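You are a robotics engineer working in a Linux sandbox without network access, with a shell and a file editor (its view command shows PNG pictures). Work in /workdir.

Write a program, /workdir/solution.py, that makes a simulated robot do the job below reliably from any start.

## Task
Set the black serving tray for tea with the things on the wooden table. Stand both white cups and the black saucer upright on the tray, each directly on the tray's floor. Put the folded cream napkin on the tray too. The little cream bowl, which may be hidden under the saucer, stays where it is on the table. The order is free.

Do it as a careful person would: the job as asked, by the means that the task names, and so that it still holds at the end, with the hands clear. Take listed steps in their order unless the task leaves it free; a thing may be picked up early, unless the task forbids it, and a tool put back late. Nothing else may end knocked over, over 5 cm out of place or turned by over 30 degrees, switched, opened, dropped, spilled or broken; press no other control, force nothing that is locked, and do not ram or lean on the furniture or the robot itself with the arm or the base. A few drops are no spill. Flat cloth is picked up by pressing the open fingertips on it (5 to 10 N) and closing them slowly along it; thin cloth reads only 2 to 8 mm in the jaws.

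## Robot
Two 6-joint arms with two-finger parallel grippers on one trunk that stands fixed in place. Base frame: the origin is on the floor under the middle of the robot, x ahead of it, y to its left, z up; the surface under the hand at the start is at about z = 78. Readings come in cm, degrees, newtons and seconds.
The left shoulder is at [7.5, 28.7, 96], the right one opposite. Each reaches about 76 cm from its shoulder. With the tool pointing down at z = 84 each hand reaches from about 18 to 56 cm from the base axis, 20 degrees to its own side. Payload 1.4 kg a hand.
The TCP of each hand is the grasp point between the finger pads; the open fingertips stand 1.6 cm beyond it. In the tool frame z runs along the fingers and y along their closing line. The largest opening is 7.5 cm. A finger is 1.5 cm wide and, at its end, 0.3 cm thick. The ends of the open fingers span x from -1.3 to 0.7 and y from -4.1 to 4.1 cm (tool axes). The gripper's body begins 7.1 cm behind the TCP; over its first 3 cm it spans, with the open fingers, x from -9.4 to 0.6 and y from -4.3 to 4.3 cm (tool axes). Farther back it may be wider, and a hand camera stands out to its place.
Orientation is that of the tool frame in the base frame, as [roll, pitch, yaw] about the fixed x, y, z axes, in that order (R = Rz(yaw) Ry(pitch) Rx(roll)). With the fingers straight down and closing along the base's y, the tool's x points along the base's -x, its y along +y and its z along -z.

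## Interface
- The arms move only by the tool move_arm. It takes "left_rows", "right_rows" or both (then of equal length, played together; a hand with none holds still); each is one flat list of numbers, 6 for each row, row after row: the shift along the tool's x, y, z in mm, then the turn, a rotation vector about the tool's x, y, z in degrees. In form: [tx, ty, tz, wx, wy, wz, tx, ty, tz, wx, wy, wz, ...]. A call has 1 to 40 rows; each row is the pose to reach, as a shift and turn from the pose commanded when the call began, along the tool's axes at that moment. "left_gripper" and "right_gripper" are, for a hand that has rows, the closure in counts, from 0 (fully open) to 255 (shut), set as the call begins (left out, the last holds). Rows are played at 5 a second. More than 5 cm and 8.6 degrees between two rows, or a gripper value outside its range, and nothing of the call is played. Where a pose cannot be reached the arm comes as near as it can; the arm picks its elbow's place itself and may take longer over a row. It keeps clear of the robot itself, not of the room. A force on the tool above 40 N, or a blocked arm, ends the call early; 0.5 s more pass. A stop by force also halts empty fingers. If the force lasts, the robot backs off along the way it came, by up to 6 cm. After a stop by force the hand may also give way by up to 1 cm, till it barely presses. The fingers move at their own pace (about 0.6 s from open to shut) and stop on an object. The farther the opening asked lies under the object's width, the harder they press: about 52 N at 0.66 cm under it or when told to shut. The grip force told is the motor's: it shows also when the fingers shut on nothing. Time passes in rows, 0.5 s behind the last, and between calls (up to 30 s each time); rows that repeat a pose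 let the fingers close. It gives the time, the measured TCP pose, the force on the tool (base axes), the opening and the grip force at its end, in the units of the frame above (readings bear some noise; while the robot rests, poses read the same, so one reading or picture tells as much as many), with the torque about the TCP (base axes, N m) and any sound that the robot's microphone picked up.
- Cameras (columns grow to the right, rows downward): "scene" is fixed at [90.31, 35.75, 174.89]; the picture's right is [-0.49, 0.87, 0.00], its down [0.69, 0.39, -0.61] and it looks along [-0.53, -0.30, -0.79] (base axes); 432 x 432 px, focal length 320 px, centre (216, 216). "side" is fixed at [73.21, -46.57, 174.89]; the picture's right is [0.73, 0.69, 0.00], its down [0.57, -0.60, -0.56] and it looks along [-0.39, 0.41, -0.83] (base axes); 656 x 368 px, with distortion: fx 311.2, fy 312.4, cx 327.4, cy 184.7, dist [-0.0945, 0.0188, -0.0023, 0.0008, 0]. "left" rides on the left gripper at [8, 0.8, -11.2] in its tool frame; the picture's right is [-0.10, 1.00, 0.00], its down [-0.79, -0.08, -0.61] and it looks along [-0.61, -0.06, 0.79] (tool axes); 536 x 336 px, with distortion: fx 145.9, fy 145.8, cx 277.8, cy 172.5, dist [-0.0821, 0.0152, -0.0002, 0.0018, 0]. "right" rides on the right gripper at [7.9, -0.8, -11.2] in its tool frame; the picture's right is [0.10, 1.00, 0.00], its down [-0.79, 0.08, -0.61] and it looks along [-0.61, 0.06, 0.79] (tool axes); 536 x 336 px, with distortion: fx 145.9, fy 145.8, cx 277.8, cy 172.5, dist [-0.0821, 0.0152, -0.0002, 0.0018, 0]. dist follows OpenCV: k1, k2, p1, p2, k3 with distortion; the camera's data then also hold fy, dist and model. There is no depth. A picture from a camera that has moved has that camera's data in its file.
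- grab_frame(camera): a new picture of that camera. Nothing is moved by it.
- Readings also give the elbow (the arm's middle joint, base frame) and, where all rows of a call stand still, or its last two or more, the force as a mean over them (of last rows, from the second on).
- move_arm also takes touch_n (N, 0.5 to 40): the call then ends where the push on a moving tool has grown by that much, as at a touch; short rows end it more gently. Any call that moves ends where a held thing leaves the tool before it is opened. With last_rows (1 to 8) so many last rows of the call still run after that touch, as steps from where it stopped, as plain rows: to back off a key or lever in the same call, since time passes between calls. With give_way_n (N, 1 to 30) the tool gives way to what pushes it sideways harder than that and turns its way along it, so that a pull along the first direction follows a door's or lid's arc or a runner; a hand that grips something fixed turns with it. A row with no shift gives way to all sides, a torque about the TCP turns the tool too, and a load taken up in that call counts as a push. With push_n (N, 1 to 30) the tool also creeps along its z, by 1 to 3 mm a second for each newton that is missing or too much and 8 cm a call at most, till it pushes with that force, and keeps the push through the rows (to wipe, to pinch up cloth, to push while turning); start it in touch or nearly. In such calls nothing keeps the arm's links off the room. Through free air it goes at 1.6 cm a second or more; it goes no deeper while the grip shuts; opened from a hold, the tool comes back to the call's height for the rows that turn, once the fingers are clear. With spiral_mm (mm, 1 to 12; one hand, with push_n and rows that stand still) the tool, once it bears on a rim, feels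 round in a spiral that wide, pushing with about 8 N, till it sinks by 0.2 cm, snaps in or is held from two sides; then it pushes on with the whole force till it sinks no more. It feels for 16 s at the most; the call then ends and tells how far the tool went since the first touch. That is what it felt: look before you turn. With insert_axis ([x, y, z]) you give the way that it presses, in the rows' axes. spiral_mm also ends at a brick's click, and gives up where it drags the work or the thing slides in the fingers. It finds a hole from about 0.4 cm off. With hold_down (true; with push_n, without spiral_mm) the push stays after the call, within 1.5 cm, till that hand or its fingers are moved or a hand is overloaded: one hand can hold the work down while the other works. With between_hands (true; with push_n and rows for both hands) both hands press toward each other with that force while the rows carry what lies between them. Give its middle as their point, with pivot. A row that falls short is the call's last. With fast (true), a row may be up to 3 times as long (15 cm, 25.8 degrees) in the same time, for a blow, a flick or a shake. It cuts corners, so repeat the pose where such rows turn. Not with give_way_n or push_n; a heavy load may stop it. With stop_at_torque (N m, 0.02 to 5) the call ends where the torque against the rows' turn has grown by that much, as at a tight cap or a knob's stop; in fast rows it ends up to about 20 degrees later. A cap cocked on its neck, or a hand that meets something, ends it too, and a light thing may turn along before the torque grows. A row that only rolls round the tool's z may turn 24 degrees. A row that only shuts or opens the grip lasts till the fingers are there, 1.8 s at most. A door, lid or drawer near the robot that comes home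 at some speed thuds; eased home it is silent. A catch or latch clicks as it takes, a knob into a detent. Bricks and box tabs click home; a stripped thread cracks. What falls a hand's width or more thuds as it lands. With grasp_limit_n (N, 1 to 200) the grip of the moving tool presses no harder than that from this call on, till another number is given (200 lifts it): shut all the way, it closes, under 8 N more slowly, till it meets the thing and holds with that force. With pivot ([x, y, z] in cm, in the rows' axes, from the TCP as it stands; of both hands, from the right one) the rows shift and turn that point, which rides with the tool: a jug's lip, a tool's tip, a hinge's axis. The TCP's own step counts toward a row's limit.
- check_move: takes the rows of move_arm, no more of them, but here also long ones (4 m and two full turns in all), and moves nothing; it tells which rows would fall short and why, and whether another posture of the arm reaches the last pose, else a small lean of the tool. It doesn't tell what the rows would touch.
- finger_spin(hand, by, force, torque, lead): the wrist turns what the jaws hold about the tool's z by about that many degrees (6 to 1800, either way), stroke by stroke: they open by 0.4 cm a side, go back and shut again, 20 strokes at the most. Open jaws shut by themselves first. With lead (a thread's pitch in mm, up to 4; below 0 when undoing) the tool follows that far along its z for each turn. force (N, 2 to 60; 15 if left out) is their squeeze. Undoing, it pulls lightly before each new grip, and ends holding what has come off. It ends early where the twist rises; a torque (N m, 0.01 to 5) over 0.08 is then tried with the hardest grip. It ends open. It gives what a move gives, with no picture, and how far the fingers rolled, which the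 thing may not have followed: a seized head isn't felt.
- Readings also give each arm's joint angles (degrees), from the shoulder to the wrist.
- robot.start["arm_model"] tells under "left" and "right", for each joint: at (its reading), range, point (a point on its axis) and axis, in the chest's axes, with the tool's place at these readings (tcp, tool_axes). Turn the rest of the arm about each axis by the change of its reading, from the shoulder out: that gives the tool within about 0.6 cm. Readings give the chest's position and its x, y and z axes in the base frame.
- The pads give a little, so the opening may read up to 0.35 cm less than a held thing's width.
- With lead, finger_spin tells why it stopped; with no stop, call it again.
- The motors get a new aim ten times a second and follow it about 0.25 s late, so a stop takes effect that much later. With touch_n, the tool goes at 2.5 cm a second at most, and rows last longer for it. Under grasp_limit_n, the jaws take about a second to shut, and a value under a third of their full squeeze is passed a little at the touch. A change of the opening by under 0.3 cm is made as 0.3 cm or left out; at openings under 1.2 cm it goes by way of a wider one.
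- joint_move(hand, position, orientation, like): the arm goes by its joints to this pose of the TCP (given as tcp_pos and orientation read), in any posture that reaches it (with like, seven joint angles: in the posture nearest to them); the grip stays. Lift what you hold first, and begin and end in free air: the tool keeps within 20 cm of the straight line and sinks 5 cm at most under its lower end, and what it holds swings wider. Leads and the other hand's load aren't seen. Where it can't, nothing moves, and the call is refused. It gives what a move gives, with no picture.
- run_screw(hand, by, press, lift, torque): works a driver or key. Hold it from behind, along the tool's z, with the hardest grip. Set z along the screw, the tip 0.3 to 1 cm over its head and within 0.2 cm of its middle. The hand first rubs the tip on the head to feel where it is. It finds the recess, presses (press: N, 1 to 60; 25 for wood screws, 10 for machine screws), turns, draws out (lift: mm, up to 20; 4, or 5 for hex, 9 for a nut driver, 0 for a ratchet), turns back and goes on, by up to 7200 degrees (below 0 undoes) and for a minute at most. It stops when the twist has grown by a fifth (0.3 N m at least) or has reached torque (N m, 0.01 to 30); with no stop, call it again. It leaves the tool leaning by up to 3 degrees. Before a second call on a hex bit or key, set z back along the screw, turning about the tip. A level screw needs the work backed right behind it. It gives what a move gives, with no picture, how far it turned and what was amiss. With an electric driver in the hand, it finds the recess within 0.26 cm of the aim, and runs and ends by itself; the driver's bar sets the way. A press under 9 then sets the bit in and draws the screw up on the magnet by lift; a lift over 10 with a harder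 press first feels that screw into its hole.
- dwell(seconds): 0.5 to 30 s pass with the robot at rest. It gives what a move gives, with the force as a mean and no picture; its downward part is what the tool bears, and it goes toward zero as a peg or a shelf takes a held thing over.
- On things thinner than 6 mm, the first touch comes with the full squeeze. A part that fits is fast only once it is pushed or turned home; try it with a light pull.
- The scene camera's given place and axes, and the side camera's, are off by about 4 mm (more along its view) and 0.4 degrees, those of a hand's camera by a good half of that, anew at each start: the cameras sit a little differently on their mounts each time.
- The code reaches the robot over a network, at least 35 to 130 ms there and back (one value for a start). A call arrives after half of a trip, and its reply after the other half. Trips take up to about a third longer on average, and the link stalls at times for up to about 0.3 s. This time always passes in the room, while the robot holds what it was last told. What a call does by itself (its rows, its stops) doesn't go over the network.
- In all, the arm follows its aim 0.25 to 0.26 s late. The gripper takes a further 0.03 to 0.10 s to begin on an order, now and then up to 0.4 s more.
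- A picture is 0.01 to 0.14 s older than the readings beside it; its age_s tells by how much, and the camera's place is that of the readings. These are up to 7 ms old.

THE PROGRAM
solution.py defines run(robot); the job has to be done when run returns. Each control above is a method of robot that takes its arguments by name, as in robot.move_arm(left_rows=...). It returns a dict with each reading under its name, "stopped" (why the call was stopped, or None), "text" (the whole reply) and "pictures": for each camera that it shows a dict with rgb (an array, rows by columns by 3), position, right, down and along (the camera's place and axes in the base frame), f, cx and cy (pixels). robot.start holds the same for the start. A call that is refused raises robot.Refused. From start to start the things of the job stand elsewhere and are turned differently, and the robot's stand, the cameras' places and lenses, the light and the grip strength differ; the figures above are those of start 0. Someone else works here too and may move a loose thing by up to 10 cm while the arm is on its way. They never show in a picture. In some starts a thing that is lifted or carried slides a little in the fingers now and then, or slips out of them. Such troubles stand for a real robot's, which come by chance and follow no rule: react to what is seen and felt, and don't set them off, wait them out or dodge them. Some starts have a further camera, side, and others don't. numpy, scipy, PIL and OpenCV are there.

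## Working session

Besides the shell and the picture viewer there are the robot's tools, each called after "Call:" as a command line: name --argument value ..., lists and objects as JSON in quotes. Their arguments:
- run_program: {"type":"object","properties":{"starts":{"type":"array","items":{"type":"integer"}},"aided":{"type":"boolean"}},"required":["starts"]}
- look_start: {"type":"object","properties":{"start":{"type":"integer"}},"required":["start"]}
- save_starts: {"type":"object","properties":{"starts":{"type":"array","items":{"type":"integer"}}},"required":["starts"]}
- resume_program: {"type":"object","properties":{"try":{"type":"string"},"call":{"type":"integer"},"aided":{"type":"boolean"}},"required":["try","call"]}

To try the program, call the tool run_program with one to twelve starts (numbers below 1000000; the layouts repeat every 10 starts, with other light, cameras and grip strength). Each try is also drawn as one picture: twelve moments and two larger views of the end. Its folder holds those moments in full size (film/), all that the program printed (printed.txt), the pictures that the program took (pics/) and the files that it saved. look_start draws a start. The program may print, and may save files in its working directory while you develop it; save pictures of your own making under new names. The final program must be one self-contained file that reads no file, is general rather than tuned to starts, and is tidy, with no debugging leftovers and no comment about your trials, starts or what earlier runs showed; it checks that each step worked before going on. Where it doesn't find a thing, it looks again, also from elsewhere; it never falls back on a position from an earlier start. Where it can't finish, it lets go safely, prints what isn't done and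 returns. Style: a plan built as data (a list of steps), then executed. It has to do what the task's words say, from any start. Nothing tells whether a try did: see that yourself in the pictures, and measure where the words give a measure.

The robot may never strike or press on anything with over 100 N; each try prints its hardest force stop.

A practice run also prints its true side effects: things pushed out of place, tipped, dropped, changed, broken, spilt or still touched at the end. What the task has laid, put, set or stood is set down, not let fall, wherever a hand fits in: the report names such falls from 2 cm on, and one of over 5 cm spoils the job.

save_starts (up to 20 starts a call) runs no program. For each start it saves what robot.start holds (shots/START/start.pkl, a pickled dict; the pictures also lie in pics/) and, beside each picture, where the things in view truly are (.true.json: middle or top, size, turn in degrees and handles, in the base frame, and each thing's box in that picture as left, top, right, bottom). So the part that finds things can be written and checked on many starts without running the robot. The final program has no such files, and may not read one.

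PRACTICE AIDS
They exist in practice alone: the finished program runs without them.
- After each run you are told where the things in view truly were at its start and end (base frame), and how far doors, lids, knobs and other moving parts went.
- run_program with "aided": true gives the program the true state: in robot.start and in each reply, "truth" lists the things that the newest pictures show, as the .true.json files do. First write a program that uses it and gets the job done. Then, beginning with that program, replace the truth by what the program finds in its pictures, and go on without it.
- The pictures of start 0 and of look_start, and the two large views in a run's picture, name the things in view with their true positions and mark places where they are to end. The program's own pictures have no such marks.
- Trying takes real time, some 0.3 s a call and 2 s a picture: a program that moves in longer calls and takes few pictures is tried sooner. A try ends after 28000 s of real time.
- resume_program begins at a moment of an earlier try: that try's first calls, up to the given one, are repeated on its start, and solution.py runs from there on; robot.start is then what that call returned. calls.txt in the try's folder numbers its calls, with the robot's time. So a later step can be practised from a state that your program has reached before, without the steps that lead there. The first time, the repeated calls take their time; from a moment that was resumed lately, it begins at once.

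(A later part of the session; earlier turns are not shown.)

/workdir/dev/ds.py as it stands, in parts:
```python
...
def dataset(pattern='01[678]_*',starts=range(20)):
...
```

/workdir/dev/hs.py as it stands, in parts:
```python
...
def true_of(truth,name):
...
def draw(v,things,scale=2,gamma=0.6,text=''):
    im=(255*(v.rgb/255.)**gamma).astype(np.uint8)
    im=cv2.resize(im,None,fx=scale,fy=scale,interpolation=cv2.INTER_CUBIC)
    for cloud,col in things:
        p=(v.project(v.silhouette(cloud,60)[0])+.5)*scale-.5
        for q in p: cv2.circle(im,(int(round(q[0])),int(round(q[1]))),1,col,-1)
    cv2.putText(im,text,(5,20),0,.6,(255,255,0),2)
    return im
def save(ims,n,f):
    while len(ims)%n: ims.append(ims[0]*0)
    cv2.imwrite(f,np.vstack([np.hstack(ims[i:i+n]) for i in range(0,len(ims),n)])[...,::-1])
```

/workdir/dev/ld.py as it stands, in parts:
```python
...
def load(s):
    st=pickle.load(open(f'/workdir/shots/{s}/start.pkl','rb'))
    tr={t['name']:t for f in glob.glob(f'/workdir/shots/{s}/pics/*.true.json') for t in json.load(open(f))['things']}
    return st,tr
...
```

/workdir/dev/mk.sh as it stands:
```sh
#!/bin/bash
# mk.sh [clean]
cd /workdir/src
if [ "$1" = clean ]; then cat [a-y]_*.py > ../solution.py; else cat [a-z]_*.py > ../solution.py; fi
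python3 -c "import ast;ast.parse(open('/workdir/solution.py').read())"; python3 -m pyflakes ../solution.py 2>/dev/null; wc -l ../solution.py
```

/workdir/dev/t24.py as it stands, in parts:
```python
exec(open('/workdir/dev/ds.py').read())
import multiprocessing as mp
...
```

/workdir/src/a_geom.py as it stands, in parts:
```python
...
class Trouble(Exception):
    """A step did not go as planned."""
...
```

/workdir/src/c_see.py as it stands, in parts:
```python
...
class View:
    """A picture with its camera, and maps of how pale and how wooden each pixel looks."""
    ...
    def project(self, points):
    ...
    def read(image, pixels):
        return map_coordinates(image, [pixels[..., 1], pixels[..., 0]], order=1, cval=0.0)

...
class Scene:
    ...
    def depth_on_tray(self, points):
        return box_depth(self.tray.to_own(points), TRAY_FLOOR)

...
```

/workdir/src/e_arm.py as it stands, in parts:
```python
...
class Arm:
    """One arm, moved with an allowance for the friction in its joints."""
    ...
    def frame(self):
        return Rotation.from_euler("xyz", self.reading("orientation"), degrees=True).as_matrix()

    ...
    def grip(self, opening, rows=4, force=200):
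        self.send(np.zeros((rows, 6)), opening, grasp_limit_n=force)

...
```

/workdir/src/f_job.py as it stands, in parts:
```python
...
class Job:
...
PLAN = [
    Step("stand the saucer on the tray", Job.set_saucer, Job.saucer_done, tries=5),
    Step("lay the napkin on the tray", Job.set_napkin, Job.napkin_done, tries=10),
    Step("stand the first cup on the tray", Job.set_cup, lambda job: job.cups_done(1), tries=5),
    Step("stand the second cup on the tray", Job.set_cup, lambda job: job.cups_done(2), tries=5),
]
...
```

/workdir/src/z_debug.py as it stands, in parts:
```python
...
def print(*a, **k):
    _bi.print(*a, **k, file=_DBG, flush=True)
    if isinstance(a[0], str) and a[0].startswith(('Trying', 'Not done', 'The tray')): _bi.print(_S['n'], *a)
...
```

View /workdir/pics/m1.png

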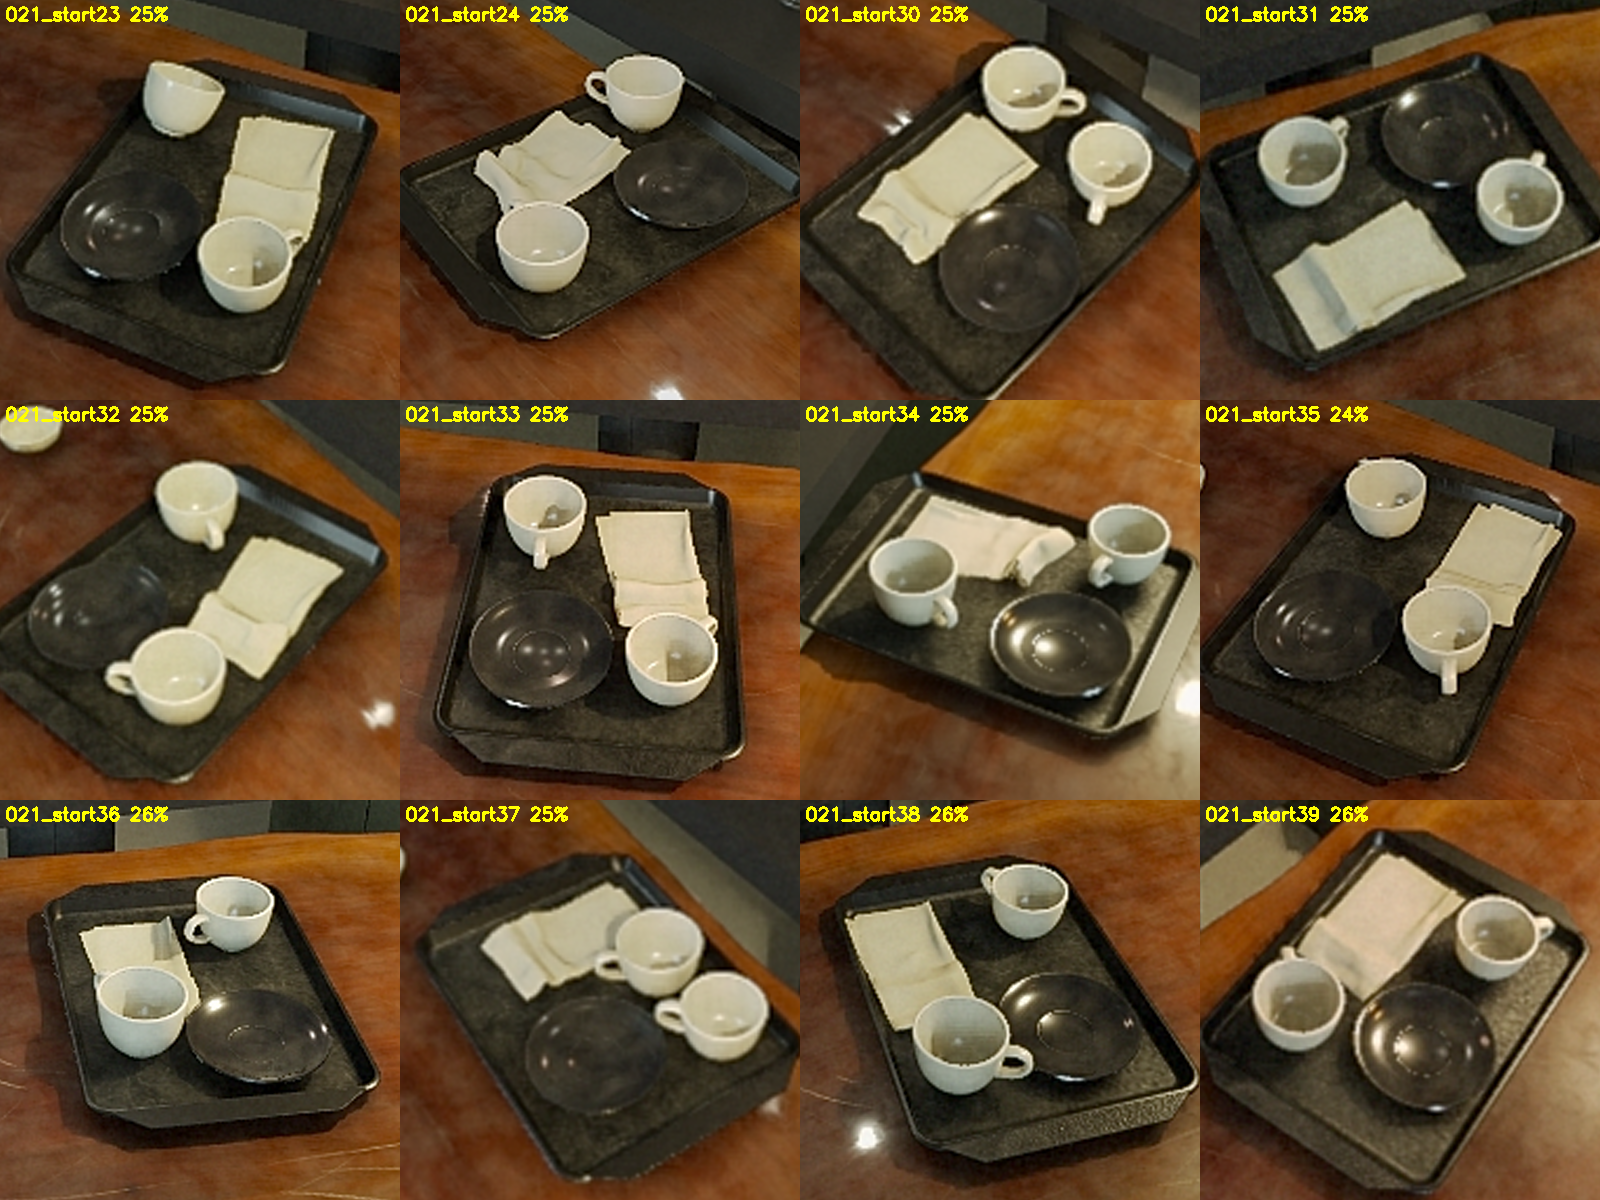

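```bash
cd /workdir; sed -n '/^99 /,$p' runs/021_start23/dbg.txt | cut -c1-330; python3 - <<'EOF'
import pickle
L=pickle.load(open('/workdir/runs/021_start23/log.pkl','rb'))
p=[e for e in L if e[0]=='pic'][-1]
print(p[4]['large cup'])
EOF
ls runs/021_start23/film runs/021_start23/pics | head -70 | tr '\n' ' '
```

```text
99 r move<bring_dish t236 [ 25.7 -44.9  87.1] el128 Fz -4.2 w 0.65  [large cup [ 29.4 -42.4  81.5  -1.    3. ]]
100 r bring_dish<set_dish t241 [ 38.5 -17.1  88.5] el107 Fz -0.1 w 0.47  [large cup [ 42.3 -15.7  79.6  11.   15. ]] stopped in row 18 (right hand): the held thing left the tool; the commanded pose is now the measured one
Trying to stand the first cup on the tray: the right arm stopped: stopped in row 18 (right hand): the held thing left the tool; the commanded pose is now the measured one.
101 r touch_down<let_go t248 [ 38.3 -17.1  88.3] el107 Fz 3.7 w 0.47 
102 r grip<let_go t250 [ 38.2 -16.9  88.3] el107 Fz -0.3 w 2.38  [large cup [ 41.6 -11.9  78.2 166.   32. ]]
103 r move<rise t251 [ 38.3 -17.   91.6] el103 Fz -1.4 w 2.38 
104 r swing<travel t256 [ 19.4 -46.1  98.1] el114 Fz 0.4 w 2.38 
106 | SCENE | tray[50.6 -3.3 78. ] e[0.1 0.3 0. ] y0 | saucer[58.3 -8.3 78.3] e[-0.4  0.6  0. ] | napkin[43.8  2.6 78.3] e[-0.2  0.8] h[9.1 5.5] y10 | bowl[ 52.6 -39.5  78. ] e[-0.4  0.5  0. ] | cup[44.2 27.5 78. ] e[0.1 0.5 0. ] y3 | cup[ 41.  -11.3  78.3] e[-0.6  0.6  0. ] y69
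    ARRANGE cup[60.7  5. ] gap 1.8
    TRANSFER left tilt 40 [-0.2 -4.3  4.9] 12.0 300.0
107 l swing<travel t264 [44.6 23.3 91.8] el116 Fz 2.1 w 4.39 
    108 PLUMB [0.1 0.6]
    108 DISH [44.4 26.8 78.1] e[ 0.3 -0.1  0.1] y3 [ 0.4 -0.2] q0.60 s1.00
109 l move<pick_dish t266 [45.1 22.5 88.1] el121 Fz 2.1 w 4.39 
    110 DISH [44.2 26.8 78.2] e[ 0.1 -0.1  0.2] y3 [ 0.7 -0.3] q0.57 s0.99
111 l move<pick_dish t268 [44.9 22.5 83. ] el126 Fz 2.3 w 4.39 
112 l grip<pick_dish t271 [44.9 22.7 82.9] el126 Fz 2.1 w 0.76 
    CARRY top 4.5
113 l move<bring_dish t273 [44.6 22.4 86.3] el123 Fz -2.6 w 0.76  [small cup [  43.6   26.3   81.1 -140.     2. ]]
114 l bring_dish<set_dish t277 [56.7  3.7 86.8] el69 Fz -3.0 w 0.76  [small cup [ 59.8   6.3  81.3 149.    3. ]]
    HELD [-0.3  0.9  0. ] true e[ 0.8 -0.7  0.6] y-149
    PLACE [61.   4.2 78.3]
117 l move<release_dish t279 [56.9  2.7 85.2] el70 Fz 0.7 w 0.76  [small cup [ 60.    5.3  79.8 148.    3. ]]
118 l touch_down<release_dish t282 [57.4  2.4 83.8] el71 Fz 2.1 w 0.76  [small cup [ 60.5   5.   78.3 148.    2. ]]
119 l grip<release_dish t284 [57.5  2.3 83.9] el71 Fz 1.8 w 2.45  [small cup [ 60.5   4.9  78.3 148.    0. ]]
120 l move<release_dish t287 [57.8  2.2 88.9] el63 Fz -2.2 w 2.45 
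121 l move<rise t288 [57.9  2.2 91.9] el57 Fz -1.4 w 2.45 
122 l swing<travel t297 [24.  46.5 98.5] el108 Fz 3.1 w 2.45 
123 l swing<travel t298 [19.6 46.2 98. ] el114 Fz 1.4 w 2.45 
125 | SCENE | tray[50.5 -3.2 78. ] e[ 0.   0.4 -0. ] y1 | saucer[58.3 -8.6 78.3] e[-0.4  0.3 -0. ] | napkin[43.1  2.6 78.3] e[-0.9  0.8] h[8.5 5.7] y11 | bowl[ 52.6 -39.5  78. ] e[-0.4  0.5  0. ] | cup[60.3  5.4 78.3] e[-0.2  0.5  0. ] y57 | cup[ 40.9 -11.4  78.3] e[-0.6  0.6  0. ] y75
The tray is set.
{'name': 'large cup', 'centre': [40.2, -11.7, 81.7], 'size': [12.2, 9.5, 6.9], 'yaw': 165.0, 'tilt': 32, 'foot_top_z': [75.5, 87.8], 'handles': [[35.2, -10.3, 79.4]]}
runs/021_start23/film: 00_0s.png 01_24s.png 02_35s.png 03_56s.png 04_91s.png 05_108s.png 06_145s.png 07_162s.png 08_195s.png 09_235s.png 10_271s.png 11_298s.png  runs/021_start23/pics: 000_left.json 000_left.png 000_right.json 000_right.png 000_scene.json 000_scene.png 000_side.json 000_side.png 004_scene.json 004_scene.png 005_side.json 005_side.png 009_right.json 009_right.png 011_right.json 011_right.png 020_scene.json 020_scene.png 021_side.json 021_side.png 032_scene.json 032_scene.png 033_side.json 033_side.png 038_right.json 038_right.png 049_scene.json 049_scene.png 050_side.json 050_side.png 054_right.json 054_right.png 056_right.json 056_right.png 076_scene.json 076_scene.png 077_side.json 077_side.png 078_right.json 078_right.png 096_scene.json 096_scene.png 097_side.json 097_side.png 101_left.json 101_left.png 103_left.json 103_left.png 106_scene.json 106_scene.png 107_side.json 107_side.png 109_right.json 109_right.png 111_right.json 
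```

View /workdir/runs/021_start23/film.png

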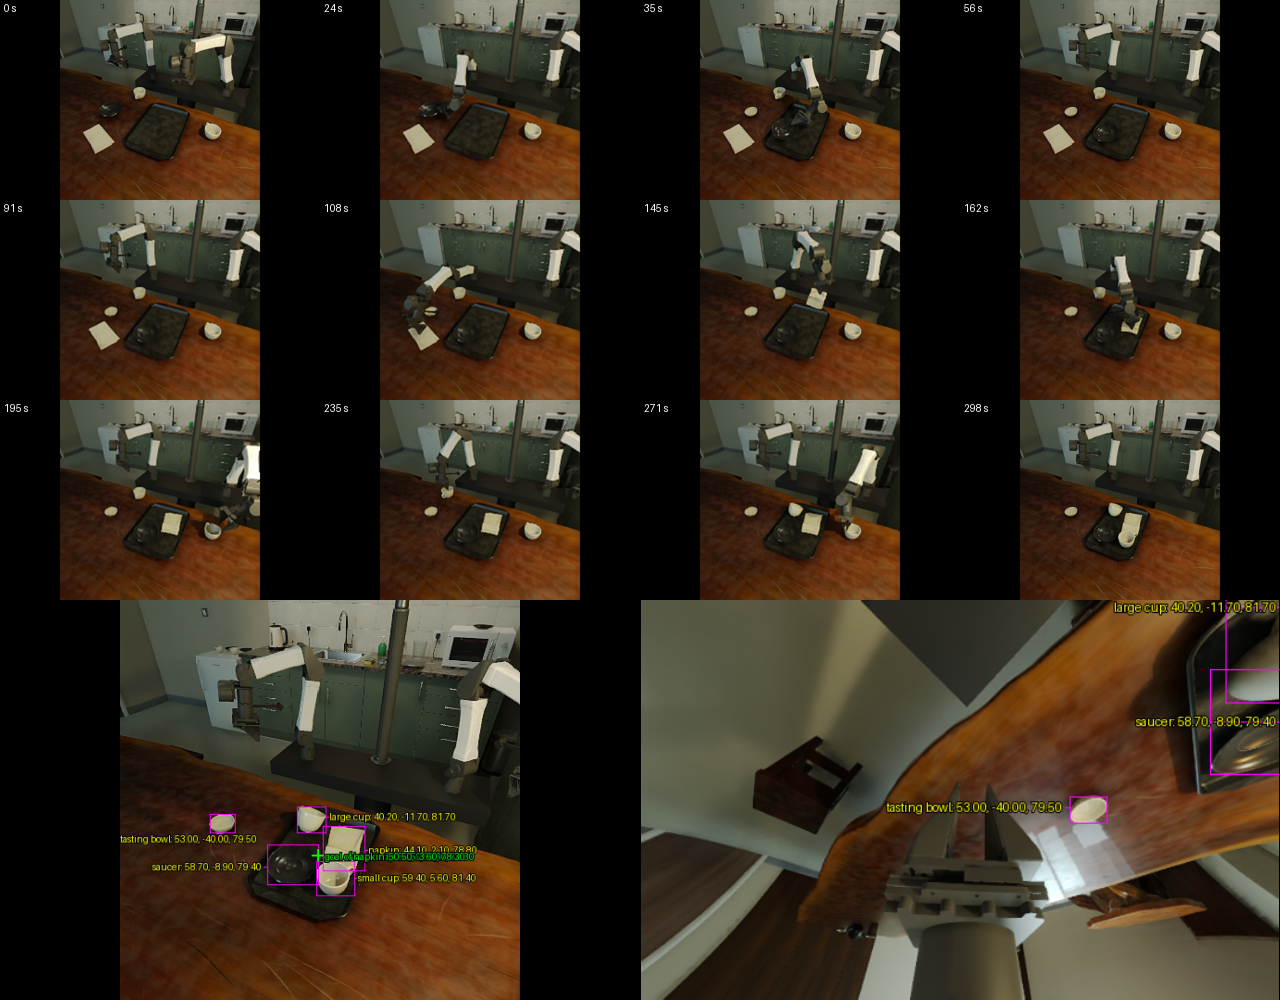

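```bash
cd /workdir; cp -r src src_v21; cat >> src/z_debug.py <<'EOF'
DROPS = {'cup': 4, 'saucer': 2}; SKIP_NAPKIN = True
_follow = Arm.follow; _bring = Job.bring_dish
def _bring2(s, arm, dish, plan, foot):
    _S['carry'] = (s, dish, plan); _S.setdefault('rng', np.random.default_rng(int(abs(s.scene.tray.foot[0]) * 1e4)))
    return _bring(s, arm, dish, plan, foot)
def _follow2(s, poses, opening=None):
    if _in.stack()[1].function == 'bring_dish' and DROPS.get(_S['carry'][1].kind):
        job, dish, plan = _S['carry']; rng = _S['rng']
        own = -plan.grasp.frame.T @ plan.grasp.offset
        depth = np.array([job.scene.depth_on_tray(p + f @ own) for p, f in poses])
        want = rng.uniform(-3.5, 2.0) if dish.kind == 'cup' else rng.uniform(-6, 4)
        i = int(np.abs(depth - want).argmin())
        if abs(depth[i] - want) < 1.5 and i > 0:
            DROPS[dish.kind] -= 1
            _follow(s, poses[:i + 1]); _follow(s, poses[i:i + 1] * 2, 1.4); s.grip(0, rows=1)
            raise Trouble(f'LET GO at depth {depth[i]:.1f}')
    return _follow(s, poses, opening)
Job.bring_dish = _bring2; Arm.follow = _follow2
if SKIP_NAPKIN: del PLAN[1]
EOF
dev/mk.sh
```

```text
1529 ../solution.py
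```

Call:
run_program --starts '[40,41,42,43,44,45,46,47]' --aided true

```text
start 40: the program crashed; ended at 87 s after 36 calls; force stops 0; side effects: saucer was let fall 5 cm into its place; picture: runs/022_start40/film.png
truly, at the start (base frame, cm): saucer middle [53.0, -30.0, 82.1], turned -90.0 degrees; tray top [44.5, 11.0, 78.3], turned -11.0 degrees; small cup middle [42.1, 47.3, 81.1], turned 54.0 degrees; large cup middle [32.7, -29.5, 81.4], turned 135.0 degrees; napkin middle [72.9, -23.9, 78.2], its own corners [[71.5, -12.8, 78.1], [72.8, -13.4, 78.4], [71.4, -13.3, 78.2], [73.6, -12.9, 78.2]], 27% lying open; serving tray middle [44.5, 11.0, 79.2], turned -11.0 degrees; tasting bowl middle [53.0, -30.0, 79.5], turned -90.0 degrees
truly, at the end (base frame, cm): saucer middle [58.2, -10.5, 80.4], turned -71.0 degrees; tray top [44.5, 11.0, 78.3], turned -10.0 degrees; small cup middle [42.1, 47.3, 81.1], turned 54.0 degrees; large cup middle [32.7, -29.5, 81.4], turned 135.0 degrees; napkin middle [72.9, -23.9, 78.2], its own corners [[71.5, -12.8, 78.1], [72.8, -13.4, 78.4], [71.4, -13.3, 78.2], [73.6, -12.9, 78.2]], 27% lying open; teaspoon middle [21.5, 71.5, 86.7], turned -4.0 degrees; teaspoon middle [22.0, 76.2, 86.7], turned 3.0 degrees; tasting bowl middle [53.0, -30.0, 79.5], turned -90.0 degrees; sugar bowl lid middle [54.5, 73.5, 93.6], turned -90.0 degrees
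16 Trying to stand the saucer on the tray: LET GO at depth -5.0.
Traceback (most recent call last):
  File "solution.py", line 1509, in run
    try: _run(_Spy(robot))
         ~~~~^^^^^^^^^^^^^
  File "solution.py", line 1418, in run
    job.survey()
    ~~~~~~~~~~^^
  File "solution.py", line 1107, in survey
    scene = read_scene(self.fixed_views() + views, self.scene)
  File "solution.py", line 1487, in w
    r = f(*a, **k); after(r, *a); return r
  File "solution.py", line 621, in read_scene
    rounds = round_things(views, scene, before)
  File "solution.py", line 585, in round_things
    for guess in (before.cups + [cup for view in views for cup in cup_candidates(view, 4)]
                                                                  ~~~~~~~~~~~~~~^^^^^^^^^
  File "solution.py", line 574, in cup_candidates
    scores[blocks == block] = outline_scores(view, "cup", feet[blocks == block], 2.5)
                              ~~~~~~~~~~~~~~^^^^^^^^^^^^^^^^^^^^^^^^^^^^^^^^^^^^^^^^^
  File "solution.py", line 541, in outline_scores
    points, normals = view.silhouette(SHAPES[kind] + middle, 72)
                      ~~~~~~~~~~~~~~~^^^^^^^^^^^^^^^^^^^^^^^^^^^
  File "solution.py", line 300, in silhouette
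    along = self.project(at(share + 0.3 / count)) - self.project(at(share - 0.3 / count))
                         ~~^^^^^^^^^^^^^^^^^^^^^
  File "solution.py", line 297, in at
    return np.stack([np.interp(share * run[-1], run, cloud[hull, k], period=run[-1]) for k in range(3)], -1)
                     ~~~~~~~~~^^^^^^^^^^^^^^^^^^^^^^^^^^^^^^^^^^^^^^^^^^^^^^^^^^^^^^
ValueError: period must be a non-zero value

start 41: the program crashed; ended at 76 s after 34 calls; force stops 0; side effects: saucer was let fall 5 cm into its place; picture: runs/022_start41/film.png
truly, at the start (base frame, cm): saucer middle [48.0, -40.0, 82.1], turned -90.0 degrees; tray top [37.9, -3.9, 78.3], turned -88.0 degrees; small cup middle [44.5, 30.2, 81.1], turned 136.0 degrees; large cup middle [28.0, -46.1, 81.4], turned 123.0 degrees; napkin middle [67.9, -33.9, 78.2], its own corners [[66.5, -22.7, 78.1], [67.8, -23.4, 78.4], [66.4, -23.3, 78.2], [68.6, -22.9, 78.2]], 27% lying open; serving tray middle [37.9, -3.9, 79.2], turned -88.0 degrees; tasting bowl middle [48.0, -40.0, 79.5], turned -90.0 degrees
truly, at the end (base frame, cm): saucer middle [47.6, -20.8, 81.1], turned -67.0 degrees; tray top [37.9, -3.9, 78.3], turned -88.0 degrees; small cup middle [44.5, 30.2, 81.1], turned 136.0 degrees; large cup middle [28.0, -46.1, 81.4], turned 123.0 degrees; napkin middle [67.9, -33.9, 78.2], its own corners [[66.5, -22.7, 78.1], [67.8, -23.4, 78.4], [66.4, -23.3, 78.2], [68.6, -22.9, 78.2]], 27% lying open; teaspoon middle [16.5, 61.5, 86.7], turned -4.0 degrees; teaspoon middle [17.0, 66.2, 86.7], turned 3.0 degrees; tasting bowl middle [48.0, -40.0, 79.5], turned -91.0 degrees; sugar bowl lid middle [49.5, 63.5, 93.6], turned -90.0 degrees; sugar bowl middle [49.5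, 63.5, 89.2], turned -90.0 degrees
15 Trying to stand the saucer on the tray: LET GO at depth -1.9.
Traceback (most recent call last):
  File "solution.py", line 1509, in run
    try: _run(_Spy(robot))
         ~~~~^^^^^^^^^^^^^
  File "solution.py", line 1418, in run
    job.survey()
    ~~~~~~~~~~^^
  File "solution.py", line 1107, in survey
    scene = read_scene(self.fixed_views() + views, self.scene)
  File "solution.py", line 1487, in w
    r = f(*a, **k); after(r, *a); return r
  File "solution.py", line 621, in read_scene
    rounds = round_things(views, scene, before)
  File "solution.py", line 585, in round_things
    for guess in (before.cups + [cup for view in views for cup in cup_candidates(view, 4)]
                                                                  ~~~~~~~~~~~~~~^^^^^^^^^
  File "solution.py", line 574, in cup_candidates
    scores[blocks == block] = outline_scores(view, "cup", feet[blocks == block], 2.5)
                              ~~~~~~~~~~~~~~^^^^^^^^^^^^^^^^^^^^^^^^^^^^^^^^^^^^^^^^^
  File "solution.py", line 541, in outline_scores
    points, normals = view.silhouette(SHAPES[kind] + middle, 72)
                      ~~~~~~~~~~~~~~~^^^^^^^^^^^^^^^^^^^^^^^^^^^
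  File "solution.py", line 300, in silhouette
    along = self.project(at(share + 0.3 / count)) - self.project(at(share - 0.3 / count))
                         ~~^^^^^^^^^^^^^^^^^^^^^
  File "solution.py", line 297, in at
    return np.stack([np.interp(share * run[-1], run, cloud[hull, k], period=run[-1]) for k in range(3)], -1)
                     ~~~~~~~~~^^^^^^^^^^^^^^^^^^^^^^^^^^^^^^^^^^^^^^^^^^^^^^^^^^^^^^
ValueError: period must be a non-zero value

start 42: the program crashed; ended at 139 s after 63 calls; force stops 0; side effects: saucer was let fall 4 cm into its place; picture: runs/022_start42/film.png
truly, at the start (base frame, cm): saucer middle [48.0, -40.0, 82.1], turned -90.0 degrees; tray top [47.1, -0.5, 78.3], turned 14.0 degrees; small cup middle [48.3, 26.9, 81.1], turned 13.0 degrees; large cup middle [32.7, -42.9, 81.4], turned 74.0 degrees; napkin middle [67.9, -33.9, 78.2], its own corners [[66.5, -22.8, 78.1], [67.8, -23.4, 78.4], [66.4, -23.3, 78.2], [68.6, -22.9, 78.2]], 27% lying open; serving tray middle [47.1, -0.5, 79.2], turned 14.0 degrees; tasting bowl middle [48.0, -40.0, 79.5], turned -90.0 degrees
truly, at the end (base frame, cm): saucer middle [57.5, -9.4, 80.5], turned -54.0 degrees; tray top [47.1, -0.5, 78.3], turned 14.0 degrees; small cup middle [48.3, 26.9, 81.1], turned 13.0 degrees; large cup middle [32.7, -42.9, 81.4], turned 74.0 degrees; napkin middle [67.9, -33.9, 78.2], its own corners [[66.5, -22.8, 78.1], [67.8, -23.4, 78.4], [66.4, -23.3, 78.2], [68.6, -22.9, 78.2]], 27% lying open; teaspoon middle [16.5, 61.5, 86.7], turned -4.0 degrees; teaspoon middle [17.0, 66.2, 86.7], turned 3.0 degrees; tasting bowl middle [48.0, -40.0, 79.5], turned -89.0 degrees; sugar bowl lid middle [49.5, 63.5, 93.6], turned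 -90.0 degrees; sugar bowl middle [49.5, 63.5, 89.2], turned -90.0 degrees; tea box middle [17.0, 79.0, 125.9], turned -1.0 degrees
15 Trying to stand the saucer on the tray: LET GO at depth -6.7.
28 Trying to stand the saucer on the tray: the hand does not see the saucer where it was.
44 Trying to stand the saucer on the tray: LET GO at depth -3.2.
Traceback (most recent call last):
  File "solution.py", line 1509, in run
    try: _run(_Spy(robot))
         ~~~~^^^^^^^^^^^^^
  File "solution.py", line 1418, in run
    job.survey()
    ~~~~~~~~~~^^
  File "solution.py", line 1107, in survey
    scene = read_scene(self.fixed_views() + views, self.scene)
  File "solution.py", line 1487, in w
    r = f(*a, **k); after(r, *a); return r
  File "solution.py", line 621, in read_scene
    rounds = round_things(views, scene, before)
  File "solution.py", line 585, in round_things
    for guess in (before.cups + [cup for view in views for cup in cup_candidates(view, 4)]
                                                                  ~~~~~~~~~~~~~~^^^^^^^^^
  File "solution.py", line 574, in cup_candidates
    scores[blocks == block] = outline_scores(view, "cup", feet[blocks == block], 2.5)
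                              ~~~~~~~~~~~~~~^^^^^^^^^^^^^^^^^^^^^^^^^^^^^^^^^^^^^^^^^
  File "solution.py", line 541, in outline_scores
    points, normals = view.silhouette(SHAPES[kind] + middle, 72)
                      ~~~~~~~~~~~~~~~^^^^^^^^^^^^^^^^^^^^^^^^^^^
  File "solution.py", line 300, in silhouette
    along = self.project(at(share + 0.3 / count)) - self.project(at(share - 0.3 / count))
                         ~~^^^^^^^^^^^^^^^^^^^^^
  File "solution.py", line 297, in at
    return np.stack([np.interp(share * run[-1], run, cloud[hull, k], period=run[-1]) for k in range(3)], -1)
                     ~~~~~~~~~^^^^^^^^^^^^^^^^^^^^^^^^^^^^^^^^^^^^^^^^^^^^^^^^^^^^^^
ValueError: period must be a non-zero value

start 43: the program crashed; ended at 93 s after 37 calls; force stops 0; side effects: none; picture: runs/022_start43/film.png
truly, at the start (base frame, cm): saucer middle [53.0, -40.0, 82.1], turned -90.0 degrees; tray top [50.5, -3.7, 78.3], turned 1.0 degrees; small cup middle [43.0, 26.1, 81.1], turned -143.0 degrees; large cup middle [28.3, -32.3, 81.4], turned 7.0 degrees; napkin middle [72.9, -33.9, 78.2], its own corners [[71.5, -22.8, 78.1], [72.8, -23.4, 78.4], [71.4, -23.3, 78.2], [73.6, -22.9, 78.2]], 27% lying open; serving tray middle [50.5, -3.7, 79.2], turned 1.0 degrees; tasting bowl middle [53.0, -40.0, 79.5], turned -90.0 degrees
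truly, at the end (base frame, cm): saucer middle [62.8, -14.6, 80.5], turned -71.0 degrees; tray top [50.5, -3.7, 78.3], turned 2.0 degrees; small cup middle [43.0, 26.1, 81.1], turned -143.0 degrees; large cup middle [28.3, -32.3, 81.4], turned 7.0 degrees; napkin middle [72.9, -33.9, 78.2], its own corners [[71.5, -22.8, 78.1], [72.8, -23.4, 78.4], [71.4, -23.3, 78.2], [73.6, -22.9, 78.2]], 27% lying open; teaspoon middle [21.5, 61.5, 86.7], turned -4.0 degrees; teaspoon middle [22.0, 66.2, 86.7], turned 3.0 degrees; tasting bowl middle [53.0, -40.0, 79.5], turned -90.0 degrees; sugar bowl lid middle [54.5, 63.5, 93.6], turned -90.0 degrees; sugar bowl middle [54.5, 63.5, 89.2], turned -90.0 degrees
16 Trying to stand the saucer on the tray: LET GO at depth 1.6.
Traceback (most recent call last):
  File "solution.py", line 1509, in run
    try: _run(_Spy(robot))
         ~~~~^^^^^^^^^^^^^
  File "solution.py", line 1418, in run
    job.survey()
    ~~~~~~~~~~^^
  File "solution.py", line 1107, in survey
    scene = read_scene(self.fixed_views() + views, self.scene)
  File "solution.py", line 1487, in w
    r = f(*a, **k); after(r, *a); return r
  File "solution.py", line 621, in read_scene
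    rounds = round_things(views, scene, before)
  File "solution.py", line 585, in round_things
    for guess in (before.cups + [cup for view in views for cup in cup_candidates(view, 4)]
                                                                  ~~~~~~~~~~~~~~^^^^^^^^^
  File "solution.py", line 574, in cup_candidates
    scores[blocks == block] = outline_scores(view, "cup", feet[blocks == block], 2.5)
                              ~~~~~~~~~~~~~~^^^^^^^^^^^^^^^^^^^^^^^^^^^^^^^^^^^^^^^^^
  File "solution.py", line 541, in outline_scores
    points, normals = view.silhouette(SHAPES[kind] + middle, 72)
                      ~~~~~~~~~~~~~~~^^^^^^^^^^^^^^^^^^^^^^^^^^^
  File "solution.py", line 300, in silhouette
    along = self.project(at(share + 0.3 / count)) - self.project(at(share - 0.3 / count))
                         ~~^^^^^^^^^^^^^^^^^^^^^
  File "solution.py", line 297, in at
    return np.stack([np.interp(share * run[-1], run, cloud[hull, k], period=run[-1]) for k in range(3)], -1)
                     ~~~~~~~~~^^^^^^^^^^^^^^^^^^^^^^^^^^^^^^^^^^^^^^^^^^^^^^^^^^^^^^
ValueError: period must be a non-zero value

start 44: the program crashed; ended at 89 s after 36 calls; force stops 0; side effects: none; picture: runs/022_start44/film.png
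truly, at the start (base frame, cm): saucer middle [53.0, -35.0, 82.1], turned -90.0 degrees; tray top [40.4, 6.2, 78.3], turned 175.0 degrees; small cup middle [58.3, 33.3, 81.1], turned -147.0 degrees; large cup middle [32.7, -26.4, 81.4], turned -37.0 degrees; napkin middle [72.9, -28.9, 78.2], its own corners [[71.5, -17.8, 78.1], [72.8, -18.4, 78.4], [71.4, -18.3, 78.2], [73.6, -17.9, 78.2]], 27% lying open; serving tray middle [40.4, 6.2, 79.2], turned 175.0 degrees; tasting bowl middle [53.0, -35.0, 79.5], turned -90.0 degrees
truly, at the end (base frame, cm): saucer middle [51.3, -5.1, 80.4], turned -63.0 degrees; tray top [40.4, 6.2, 78.3], turned 175.0 degrees; small cup middle [58.3, 33.3, 81.1], turned -147.0 degrees; large cup middle [32.7, -26.4, 81.4], turned -37.0 degrees; napkin middle [72.9, -28.9, 78.2], its own corners [[71.5, -17.8, 78.1], [72.8, -18.4, 78.4], [71.4, -18.3, 78.2], [73.6, -17.9, 78.2]], 27% lying open; teaspoon middle [21.5, 66.5, 86.7], turned -4.0 degrees; teaspoon middle [22.0, 71.2, 86.7], turned 3.0 degrees; tasting bowl middle [53.0, -35.0, 79.5], turned -90.0 degrees; sugar bowl lid middle [54.5, 68.5, 93.6], turned -90.0 degrees; sugar bowl middle [54.5, 68.5, 89.2], turned -90.0 degrees
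16 Trying to stand the saucer on the tray: LET GO at depth 0.8.
Traceback (most recent call last):
  File "solution.py", line 1509, in run
    try: _run(_Spy(robot))
         ~~~~^^^^^^^^^^^^^
  File "solution.py", line 1418, in run
    job.survey()
    ~~~~~~~~~~^^
  File "solution.py", line 1107, in survey
    scene = read_scene(self.fixed_views() + views, self.scene)
  File "solution.py", line 1487, in w
    r = f(*a, **k); after(r, *a); return r
  File "solution.py", line 621, in read_scene
    rounds = round_things(views, scene, before)
  File "solution.py", line 585, in round_things
    for guess in (before.cups + [cup for view in views for cup in cup_candidates(view, 4)]
                                                                  ~~~~~~~~~~~~~~^^^^^^^^^
  File "solution.py", line 574, in cup_candidates
    scores[blocks == block] = outline_scores(view, "cup", feet[blocks == block], 2.5)
                              ~~~~~~~~~~~~~~^^^^^^^^^^^^^^^^^^^^^^^^^^^^^^^^^^^^^^^^^
  File "solution.py", line 541, in outline_scores
    points, normals = view.silhouette(SHAPES[kind] + middle, 72)
                      ~~~~~~~~~~~~~~~^^^^^^^^^^^^^^^^^^^^^^^^^^^
  File "solution.py", line 300, in silhouette
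    along = self.project(at(share + 0.3 / count)) - self.project(at(share - 0.3 / count))
                         ~~^^^^^^^^^^^^^^^^^^^^^
  File "solution.py", line 297, in at
    return np.stack([np.interp(share * run[-1], run, cloud[hull, k], period=run[-1]) for k in range(3)], -1)
                     ~~~~~~~~~^^^^^^^^^^^^^^^^^^^^^^^^^^^^^^^^^^^^^^^^^^^^^^^^^^^^^^
ValueError: period must be a non-zero value

start 45: the program crashed; ended at 90 s after 37 calls; force stops 0; side effects: none; picture: runs/022_start45/film.png
truly, at the start (base frame, cm): saucer middle [53.0, -40.0, 82.1], turned -90.0 degrees; tray top [52.8, -5.1, 78.3], turned -174.0 degrees; small cup middle [52.3, 26.6, 81.1], turned 104.0 degrees; large cup middle [33.0, -31.4, 81.4], turned -108.0 degrees; napkin middle [72.9, -33.9, 78.2], its own corners [[71.5, -22.8, 78.1], [72.8, -23.4, 78.4], [71.4, -23.3, 78.2], [73.6, -22.9, 78.2]], 27% lying open; serving tray middle [52.8, -5.1, 79.2], turned -174.0 degrees; tasting bowl middle [53.0, -40.0, 79.5], turned -90.0 degrees
truly, at the end (base frame, cm): saucer middle [62.8, -21.6, 80.6], turned -51.0 degrees; tray top [52.8, -5.1, 78.3], turned -174.0 degrees; small cup middle [52.3, 26.6, 81.1], turned 104.0 degrees; large cup middle [33.0, -31.4, 81.4], turned -108.0 degrees; napkin middle [72.9, -33.9, 78.2], its own corners [[71.5, -22.8, 78.1], [72.8, -23.4, 78.4], [71.4, -23.3, 78.2], [73.6, -22.9, 78.2]], 27% lying open; teaspoon middle [21.5, 61.5, 86.7], turned -4.0 degrees; teaspoon middle [22.0, 66.2, 86.7], turned 3.0 degrees; sugar bowl lid middle [54.5, 63.5, 93.6], turned -90.0 degrees; tasting bowl middle [53.0, -40.0, 79.5], turned -89.0 degrees; sugar bowl middle [54.5, 63.5, 89.2], turned -90.0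 degrees
16 Trying to stand the saucer on the tray: LET GO at depth -0.7.
Traceback (most recent call last):
  File "solution.py", line 1509, in run
    try: _run(_Spy(robot))
         ~~~~^^^^^^^^^^^^^
  File "solution.py", line 1418, in run
    job.survey()
    ~~~~~~~~~~^^
  File "solution.py", line 1107, in survey
    scene = read_scene(self.fixed_views() + views, self.scene)
  File "solution.py", line 1487, in w
    r = f(*a, **k); after(r, *a); return r
  File "solution.py", line 621, in read_scene
    rounds = round_things(views, scene, before)
  File "solution.py", line 585, in round_things
    for guess in (before.cups + [cup for view in views for cup in cup_candidates(view, 4)]
                                                                  ~~~~~~~~~~~~~~^^^^^^^^^
  File "solution.py", line 574, in cup_candidates
    scores[blocks == block] = outline_scores(view, "cup", feet[blocks == block], 2.5)
                              ~~~~~~~~~~~~~~^^^^^^^^^^^^^^^^^^^^^^^^^^^^^^^^^^^^^^^^^
  File "solution.py", line 541, in outline_scores
    points, normals = view.silhouette(SHAPES[kind] + middle, 72)
                      ~~~~~~~~~~~~~~~^^^^^^^^^^^^^^^^^^^^^^^^^^^
  File "solution.py", line 300, in silhouette
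    along = self.project(at(share + 0.3 / count)) - self.project(at(share - 0.3 / count))
                         ~~^^^^^^^^^^^^^^^^^^^^^
  File "solution.py", line 297, in at
    return np.stack([np.interp(share * run[-1], run, cloud[hull, k], period=run[-1]) for k in range(3)], -1)
                     ~~~~~~~~~^^^^^^^^^^^^^^^^^^^^^^^^^^^^^^^^^^^^^^^^^^^^^^^^^^^^^^
ValueError: period must be a non-zero value

start 46: the program crashed; ended at 85 s after 36 calls; force stops 0; side effects: none; picture: runs/022_start46/film.png
truly, at the start (base frame, cm): saucer middle [53.0, -35.0, 82.1], turned -90.0 degrees; tray top [56.3, 3.6, 78.3], turned 176.0 degrees; small cup middle [38.8, 31.5, 81.1], turned -83.0 degrees; large cup middle [32.9, -28.6, 81.4], turned 158.0 degrees; napkin middle [72.9, -28.9, 78.2], its own corners [[71.5, -17.8, 78.1], [72.8, -18.4, 78.4], [71.4, -18.3, 78.2], [73.6, -17.9, 78.2]], 27% lying open; serving tray middle [56.3, 3.6, 79.2], turned 176.0 degrees; tasting bowl middle [53.0, -35.0, 79.5], turned -90.0 degrees
truly, at the end (base frame, cm): saucer middle [68.5, -9.9, 81.0], turned -98.0 degrees; tray top [56.3, 3.6, 78.3], turned 176.0 degrees; small cup middle [38.8, 31.5, 81.1], turned -83.0 degrees; large cup middle [32.9, -28.6, 81.4], turned 158.0 degrees; napkin middle [72.9, -28.9, 78.2], its own corners [[71.5, -17.8, 78.1], [72.8, -18.4, 78.4], [71.4, -18.3, 78.2], [73.6, -17.9, 78.2]], 27% lying open; teaspoon middle [21.5, 66.5, 86.7], turned -4.0 degrees; tasting bowl middle [53.0, -35.0, 79.5], turned -90.0 degrees; sugar bowl lid middle [54.5, 68.5, 93.6], turned -90.0 degrees; sugar bowl middle [54.5, 68.5, 89.2], turned -90.0 degrees
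16 Trying to stand the saucer on the tray: LET GO at depth -0.8.
Traceback (most recent call last):
  File "solution.py", line 1509, in run
    try: _run(_Spy(robot))
         ~~~~^^^^^^^^^^^^^
  File "solution.py", line 1418, in run
    job.survey()
    ~~~~~~~~~~^^
  File "solution.py", line 1107, in survey
    scene = read_scene(self.fixed_views() + views, self.scene)
  File "solution.py", line 1487, in w
    r = f(*a, **k); after(r, *a); return r
  File "solution.py", line 621, in read_scene
    rounds = round_things(views, scene, before)
  File "solution.py", line 585, in round_things
    for guess in (before.cups + [cup for view in views for cup in cup_candidates(view, 4)]
                                                                  ~~~~~~~~~~~~~~^^^^^^^^^
  File "solution.py", line 574, in cup_candidates
    scores[blocks == block] = outline_scores(view, "cup", feet[blocks == block], 2.5)
                              ~~~~~~~~~~~~~~^^^^^^^^^^^^^^^^^^^^^^^^^^^^^^^^^^^^^^^^^
  File "solution.py", line 541, in outline_scores
    points, normals = view.silhouette(SHAPES[kind] + middle, 72)
                      ~~~~~~~~~~~~~~~^^^^^^^^^^^^^^^^^^^^^^^^^^^
  File "solution.py", line 300, in silhouette
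    along = self.project(at(share + 0.3 / count)) - self.project(at(share - 0.3 / count))
                         ~~^^^^^^^^^^^^^^^^^^^^^
  File "solution.py", line 297, in at
    return np.stack([np.interp(share * run[-1], run, cloud[hull, k], period=run[-1]) for k in range(3)], -1)
                     ~~~~~~~~~^^^^^^^^^^^^^^^^^^^^^^^^^^^^^^^^^^^^^^^^^^^^^^^^^^^^^^
ValueError: period must be a non-zero value

start 47: the program ran to its end; ended at 145 s after 70 calls; force stops 0; side effects: small cup tipped; saucer was let fall 4 cm into its place; picture: runs/022_start47/film.png
truly, at the start (base frame, cm): saucer middle [53.0, -40.0, 82.1], turned -90.0 degrees; tray top [41.9, -5.4, 78.3], turned -95.0 degrees; small cup middle [43.8, 27.2, 81.1], turned -82.0 degrees; large cup middle [34.2, -36.4, 81.4], turned -27.0 degrees; napkin middle [72.9, -33.9, 78.2], its own corners [[71.5, -22.8, 78.1], [72.8, -23.4, 78.4], [71.4, -23.3, 78.2], [73.6, -22.9, 78.2]], 27% lying open; serving tray middle [41.9, -5.4, 79.2], turned -95.0 degrees; tasting bowl middle [53.0, -40.0, 79.5], turned -90.0 degrees
truly, at the end (base frame, cm): saucer middle [49.2, -5.1, 79.4], turned -69.0 degrees; tray top [41.9, -5.5, 78.3], turned -95.0 degrees; small cup middle [36.1, 5.7, 81.3], turned -127.0 degrees; large cup middle [45.7, -17.7, 81.7], turned -1.0 degrees; napkin middle [72.9, -33.9, 78.2], its own corners [[71.5, -22.8, 78.1], [72.8, -23.4, 78.4], [71.4, -23.3, 78.2], [73.6, -22.9, 78.2]], 27% lying open; teaspoon middle [21.5, 61.5, 86.7], turned -4.0 degrees; teaspoon middle [22.0, 66.2, 86.7], turned 3.0 degrees; tasting bowl middle [53.0, -40.0, 79.5], turned -91.0 degrees
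15 Trying to stand the saucer on the tray: LET GO at depth 3.1.
32 Trying to stand the first cup on the tray: LET GO at depth 2.2.
47 Trying to stand the second cup on the tray: LET GO at depth 1.0.
70 The tray is set.
```

```bash
cd /workdir; export OMP_NUM_THREADS=1 OPENBLAS_NUM_THREADS=1; cat dev/ds.py; cat > dev/t31.py <<'EOF'
exec(open('/workdir/dev/ds.py').read())
ims=[]
for name,pics,balls,tr in dataset(sys.argv[1],[]):
    for n in ('saucer','large cup','small cup'):
        t=true_of(tr,n)
        if t[2]>3:
            print(name,n,t,tr[n]['centre'])
            for p in pics[:2]:
                v=View(p); im=draw(v,[],scale=4,gamma=0.7)
                m=(v.project(np.array(tr[n]['centre']))*4).astype(int)+300
                im=np.pad(im,((300,300),(300,300),(0,0)))[m[1]-130:m[1]+130,m[0]-130:m[0]+130].copy()
                cv2.putText(im,name[4:]+' t%d'%t[2],(2,12),0,.5,(255,255,0),1); ims.append(im)
save(ims[:30],6,'/workdir/pics/m1.png')
EOF
python3 dev/t31.py '022_*'
```

```text
exec(open('/workdir/dev/t11.py').read().split("def feat")[0])
def dataset(pattern='01[678]_*',starts=range(20)):
    for s in starts:
        st,tr=load(s)
        yield f'S{s}',[st['pictures'][n] for n in('scene','side') if n in st['pictures']],balls_of(st),tr
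    for r,ps,mv in surveys(sorted(glob.glob('/workdir/runs/'+pattern))):
        if r in('017_start0','017_start5','018_start9') and 12<ps[0][1]<100 and r!='018_start9': continue
        if mv is None: continue
        yield f'{r}:{ps[0][1]}',[p[3] for p in ps[:2]],balls_of(mv),ps[-1][4]
022_start40:21 saucer (array([ 58.2 , -10.5 ,  79.25]), -71.0, 18) [58.2, -10.5, 80.4]
022_start40:35 saucer (array([ 58.2 , -10.5 ,  79.25]), -71.0, 18) [58.2, -10.5, 80.4]
022_start41:19 saucer (array([ 47.6 , -20.8 ,  79.95]), -67.0, 14) [47.6, -20.8, 81.1]
022_start41:33 saucer (array([ 47.6 , -20.8 ,  79.95]), -67.0, 14) [47.6, -20.8, 81.1]
022_start42:20 saucer (array([ 57.  , -19.6 ,  78.55]), -70.0, 9) [57.0, -19.6, 79.7]
022_start42:31 saucer (array([ 56.5 , -20.3 ,  78.45]), -71.0, 6) [56.5, -20.3, 79.6]
022_start42:48 saucer (array([57.5 , -9.4 , 79.35]), -54.0, 16) [57.5, -9.4, 80.5]
022_start42:62 saucer (array([57.5 , -9.4 , 79.35]), -54.0, 16) [57.5, -9.4, 80.5]
022_start43:22 saucer (array([ 62.8 , -14.6 ,  79.35]), -71.0, 16) [62.8, -14.6, 80.5]
022_start43:36 saucer (array([ 62.8 , -14.6 ,  79.35]), -71.0, 16) [62.8, -14.6, 80.5]
022_start44:21 saucer (array([51.3 , -5.1 , 79.25]), -63.0, 14) [51.3, -5.1, 80.4]
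022_start44:35 saucer (array([51.3 , -5.1 , 79.25]), -63.0, 14) [51.3, -5.1, 80.4]
022_start45:22 saucer (array([ 62.8 , -21.6 ,  79.45]), -51.0, 22) [62.8, -21.6, 80.6]
022_start45:36 saucer (array([ 62.8 , -21.6 ,  79.45]), -51.0, 22) [62.8, -21.6, 80.6]
022_start46:21 saucer (array([68.5 , -9.9 , 79.85]), -98.0, 13) [68.5, -9.9, 81.0]
022_start46:35 saucer (array([68.5 , -9.9 , 79.85]), -98.0, 13) [68.5, -9.9, 81.0]
022_start47:36 small cup (array([36.91,  6.88, 78.15]), -127.0, 44) [36.1, 5.8, 81.3]
022_start47:51 small cup (array([36.91,  6.78, 78.15]), -127.0, 44) [36.1, 5.7, 81.3]
022_start47:69 small cup (array([36.91,  6.78, 78.15]), -127.0, 44) [36.1, 5.7, 81.3]
```

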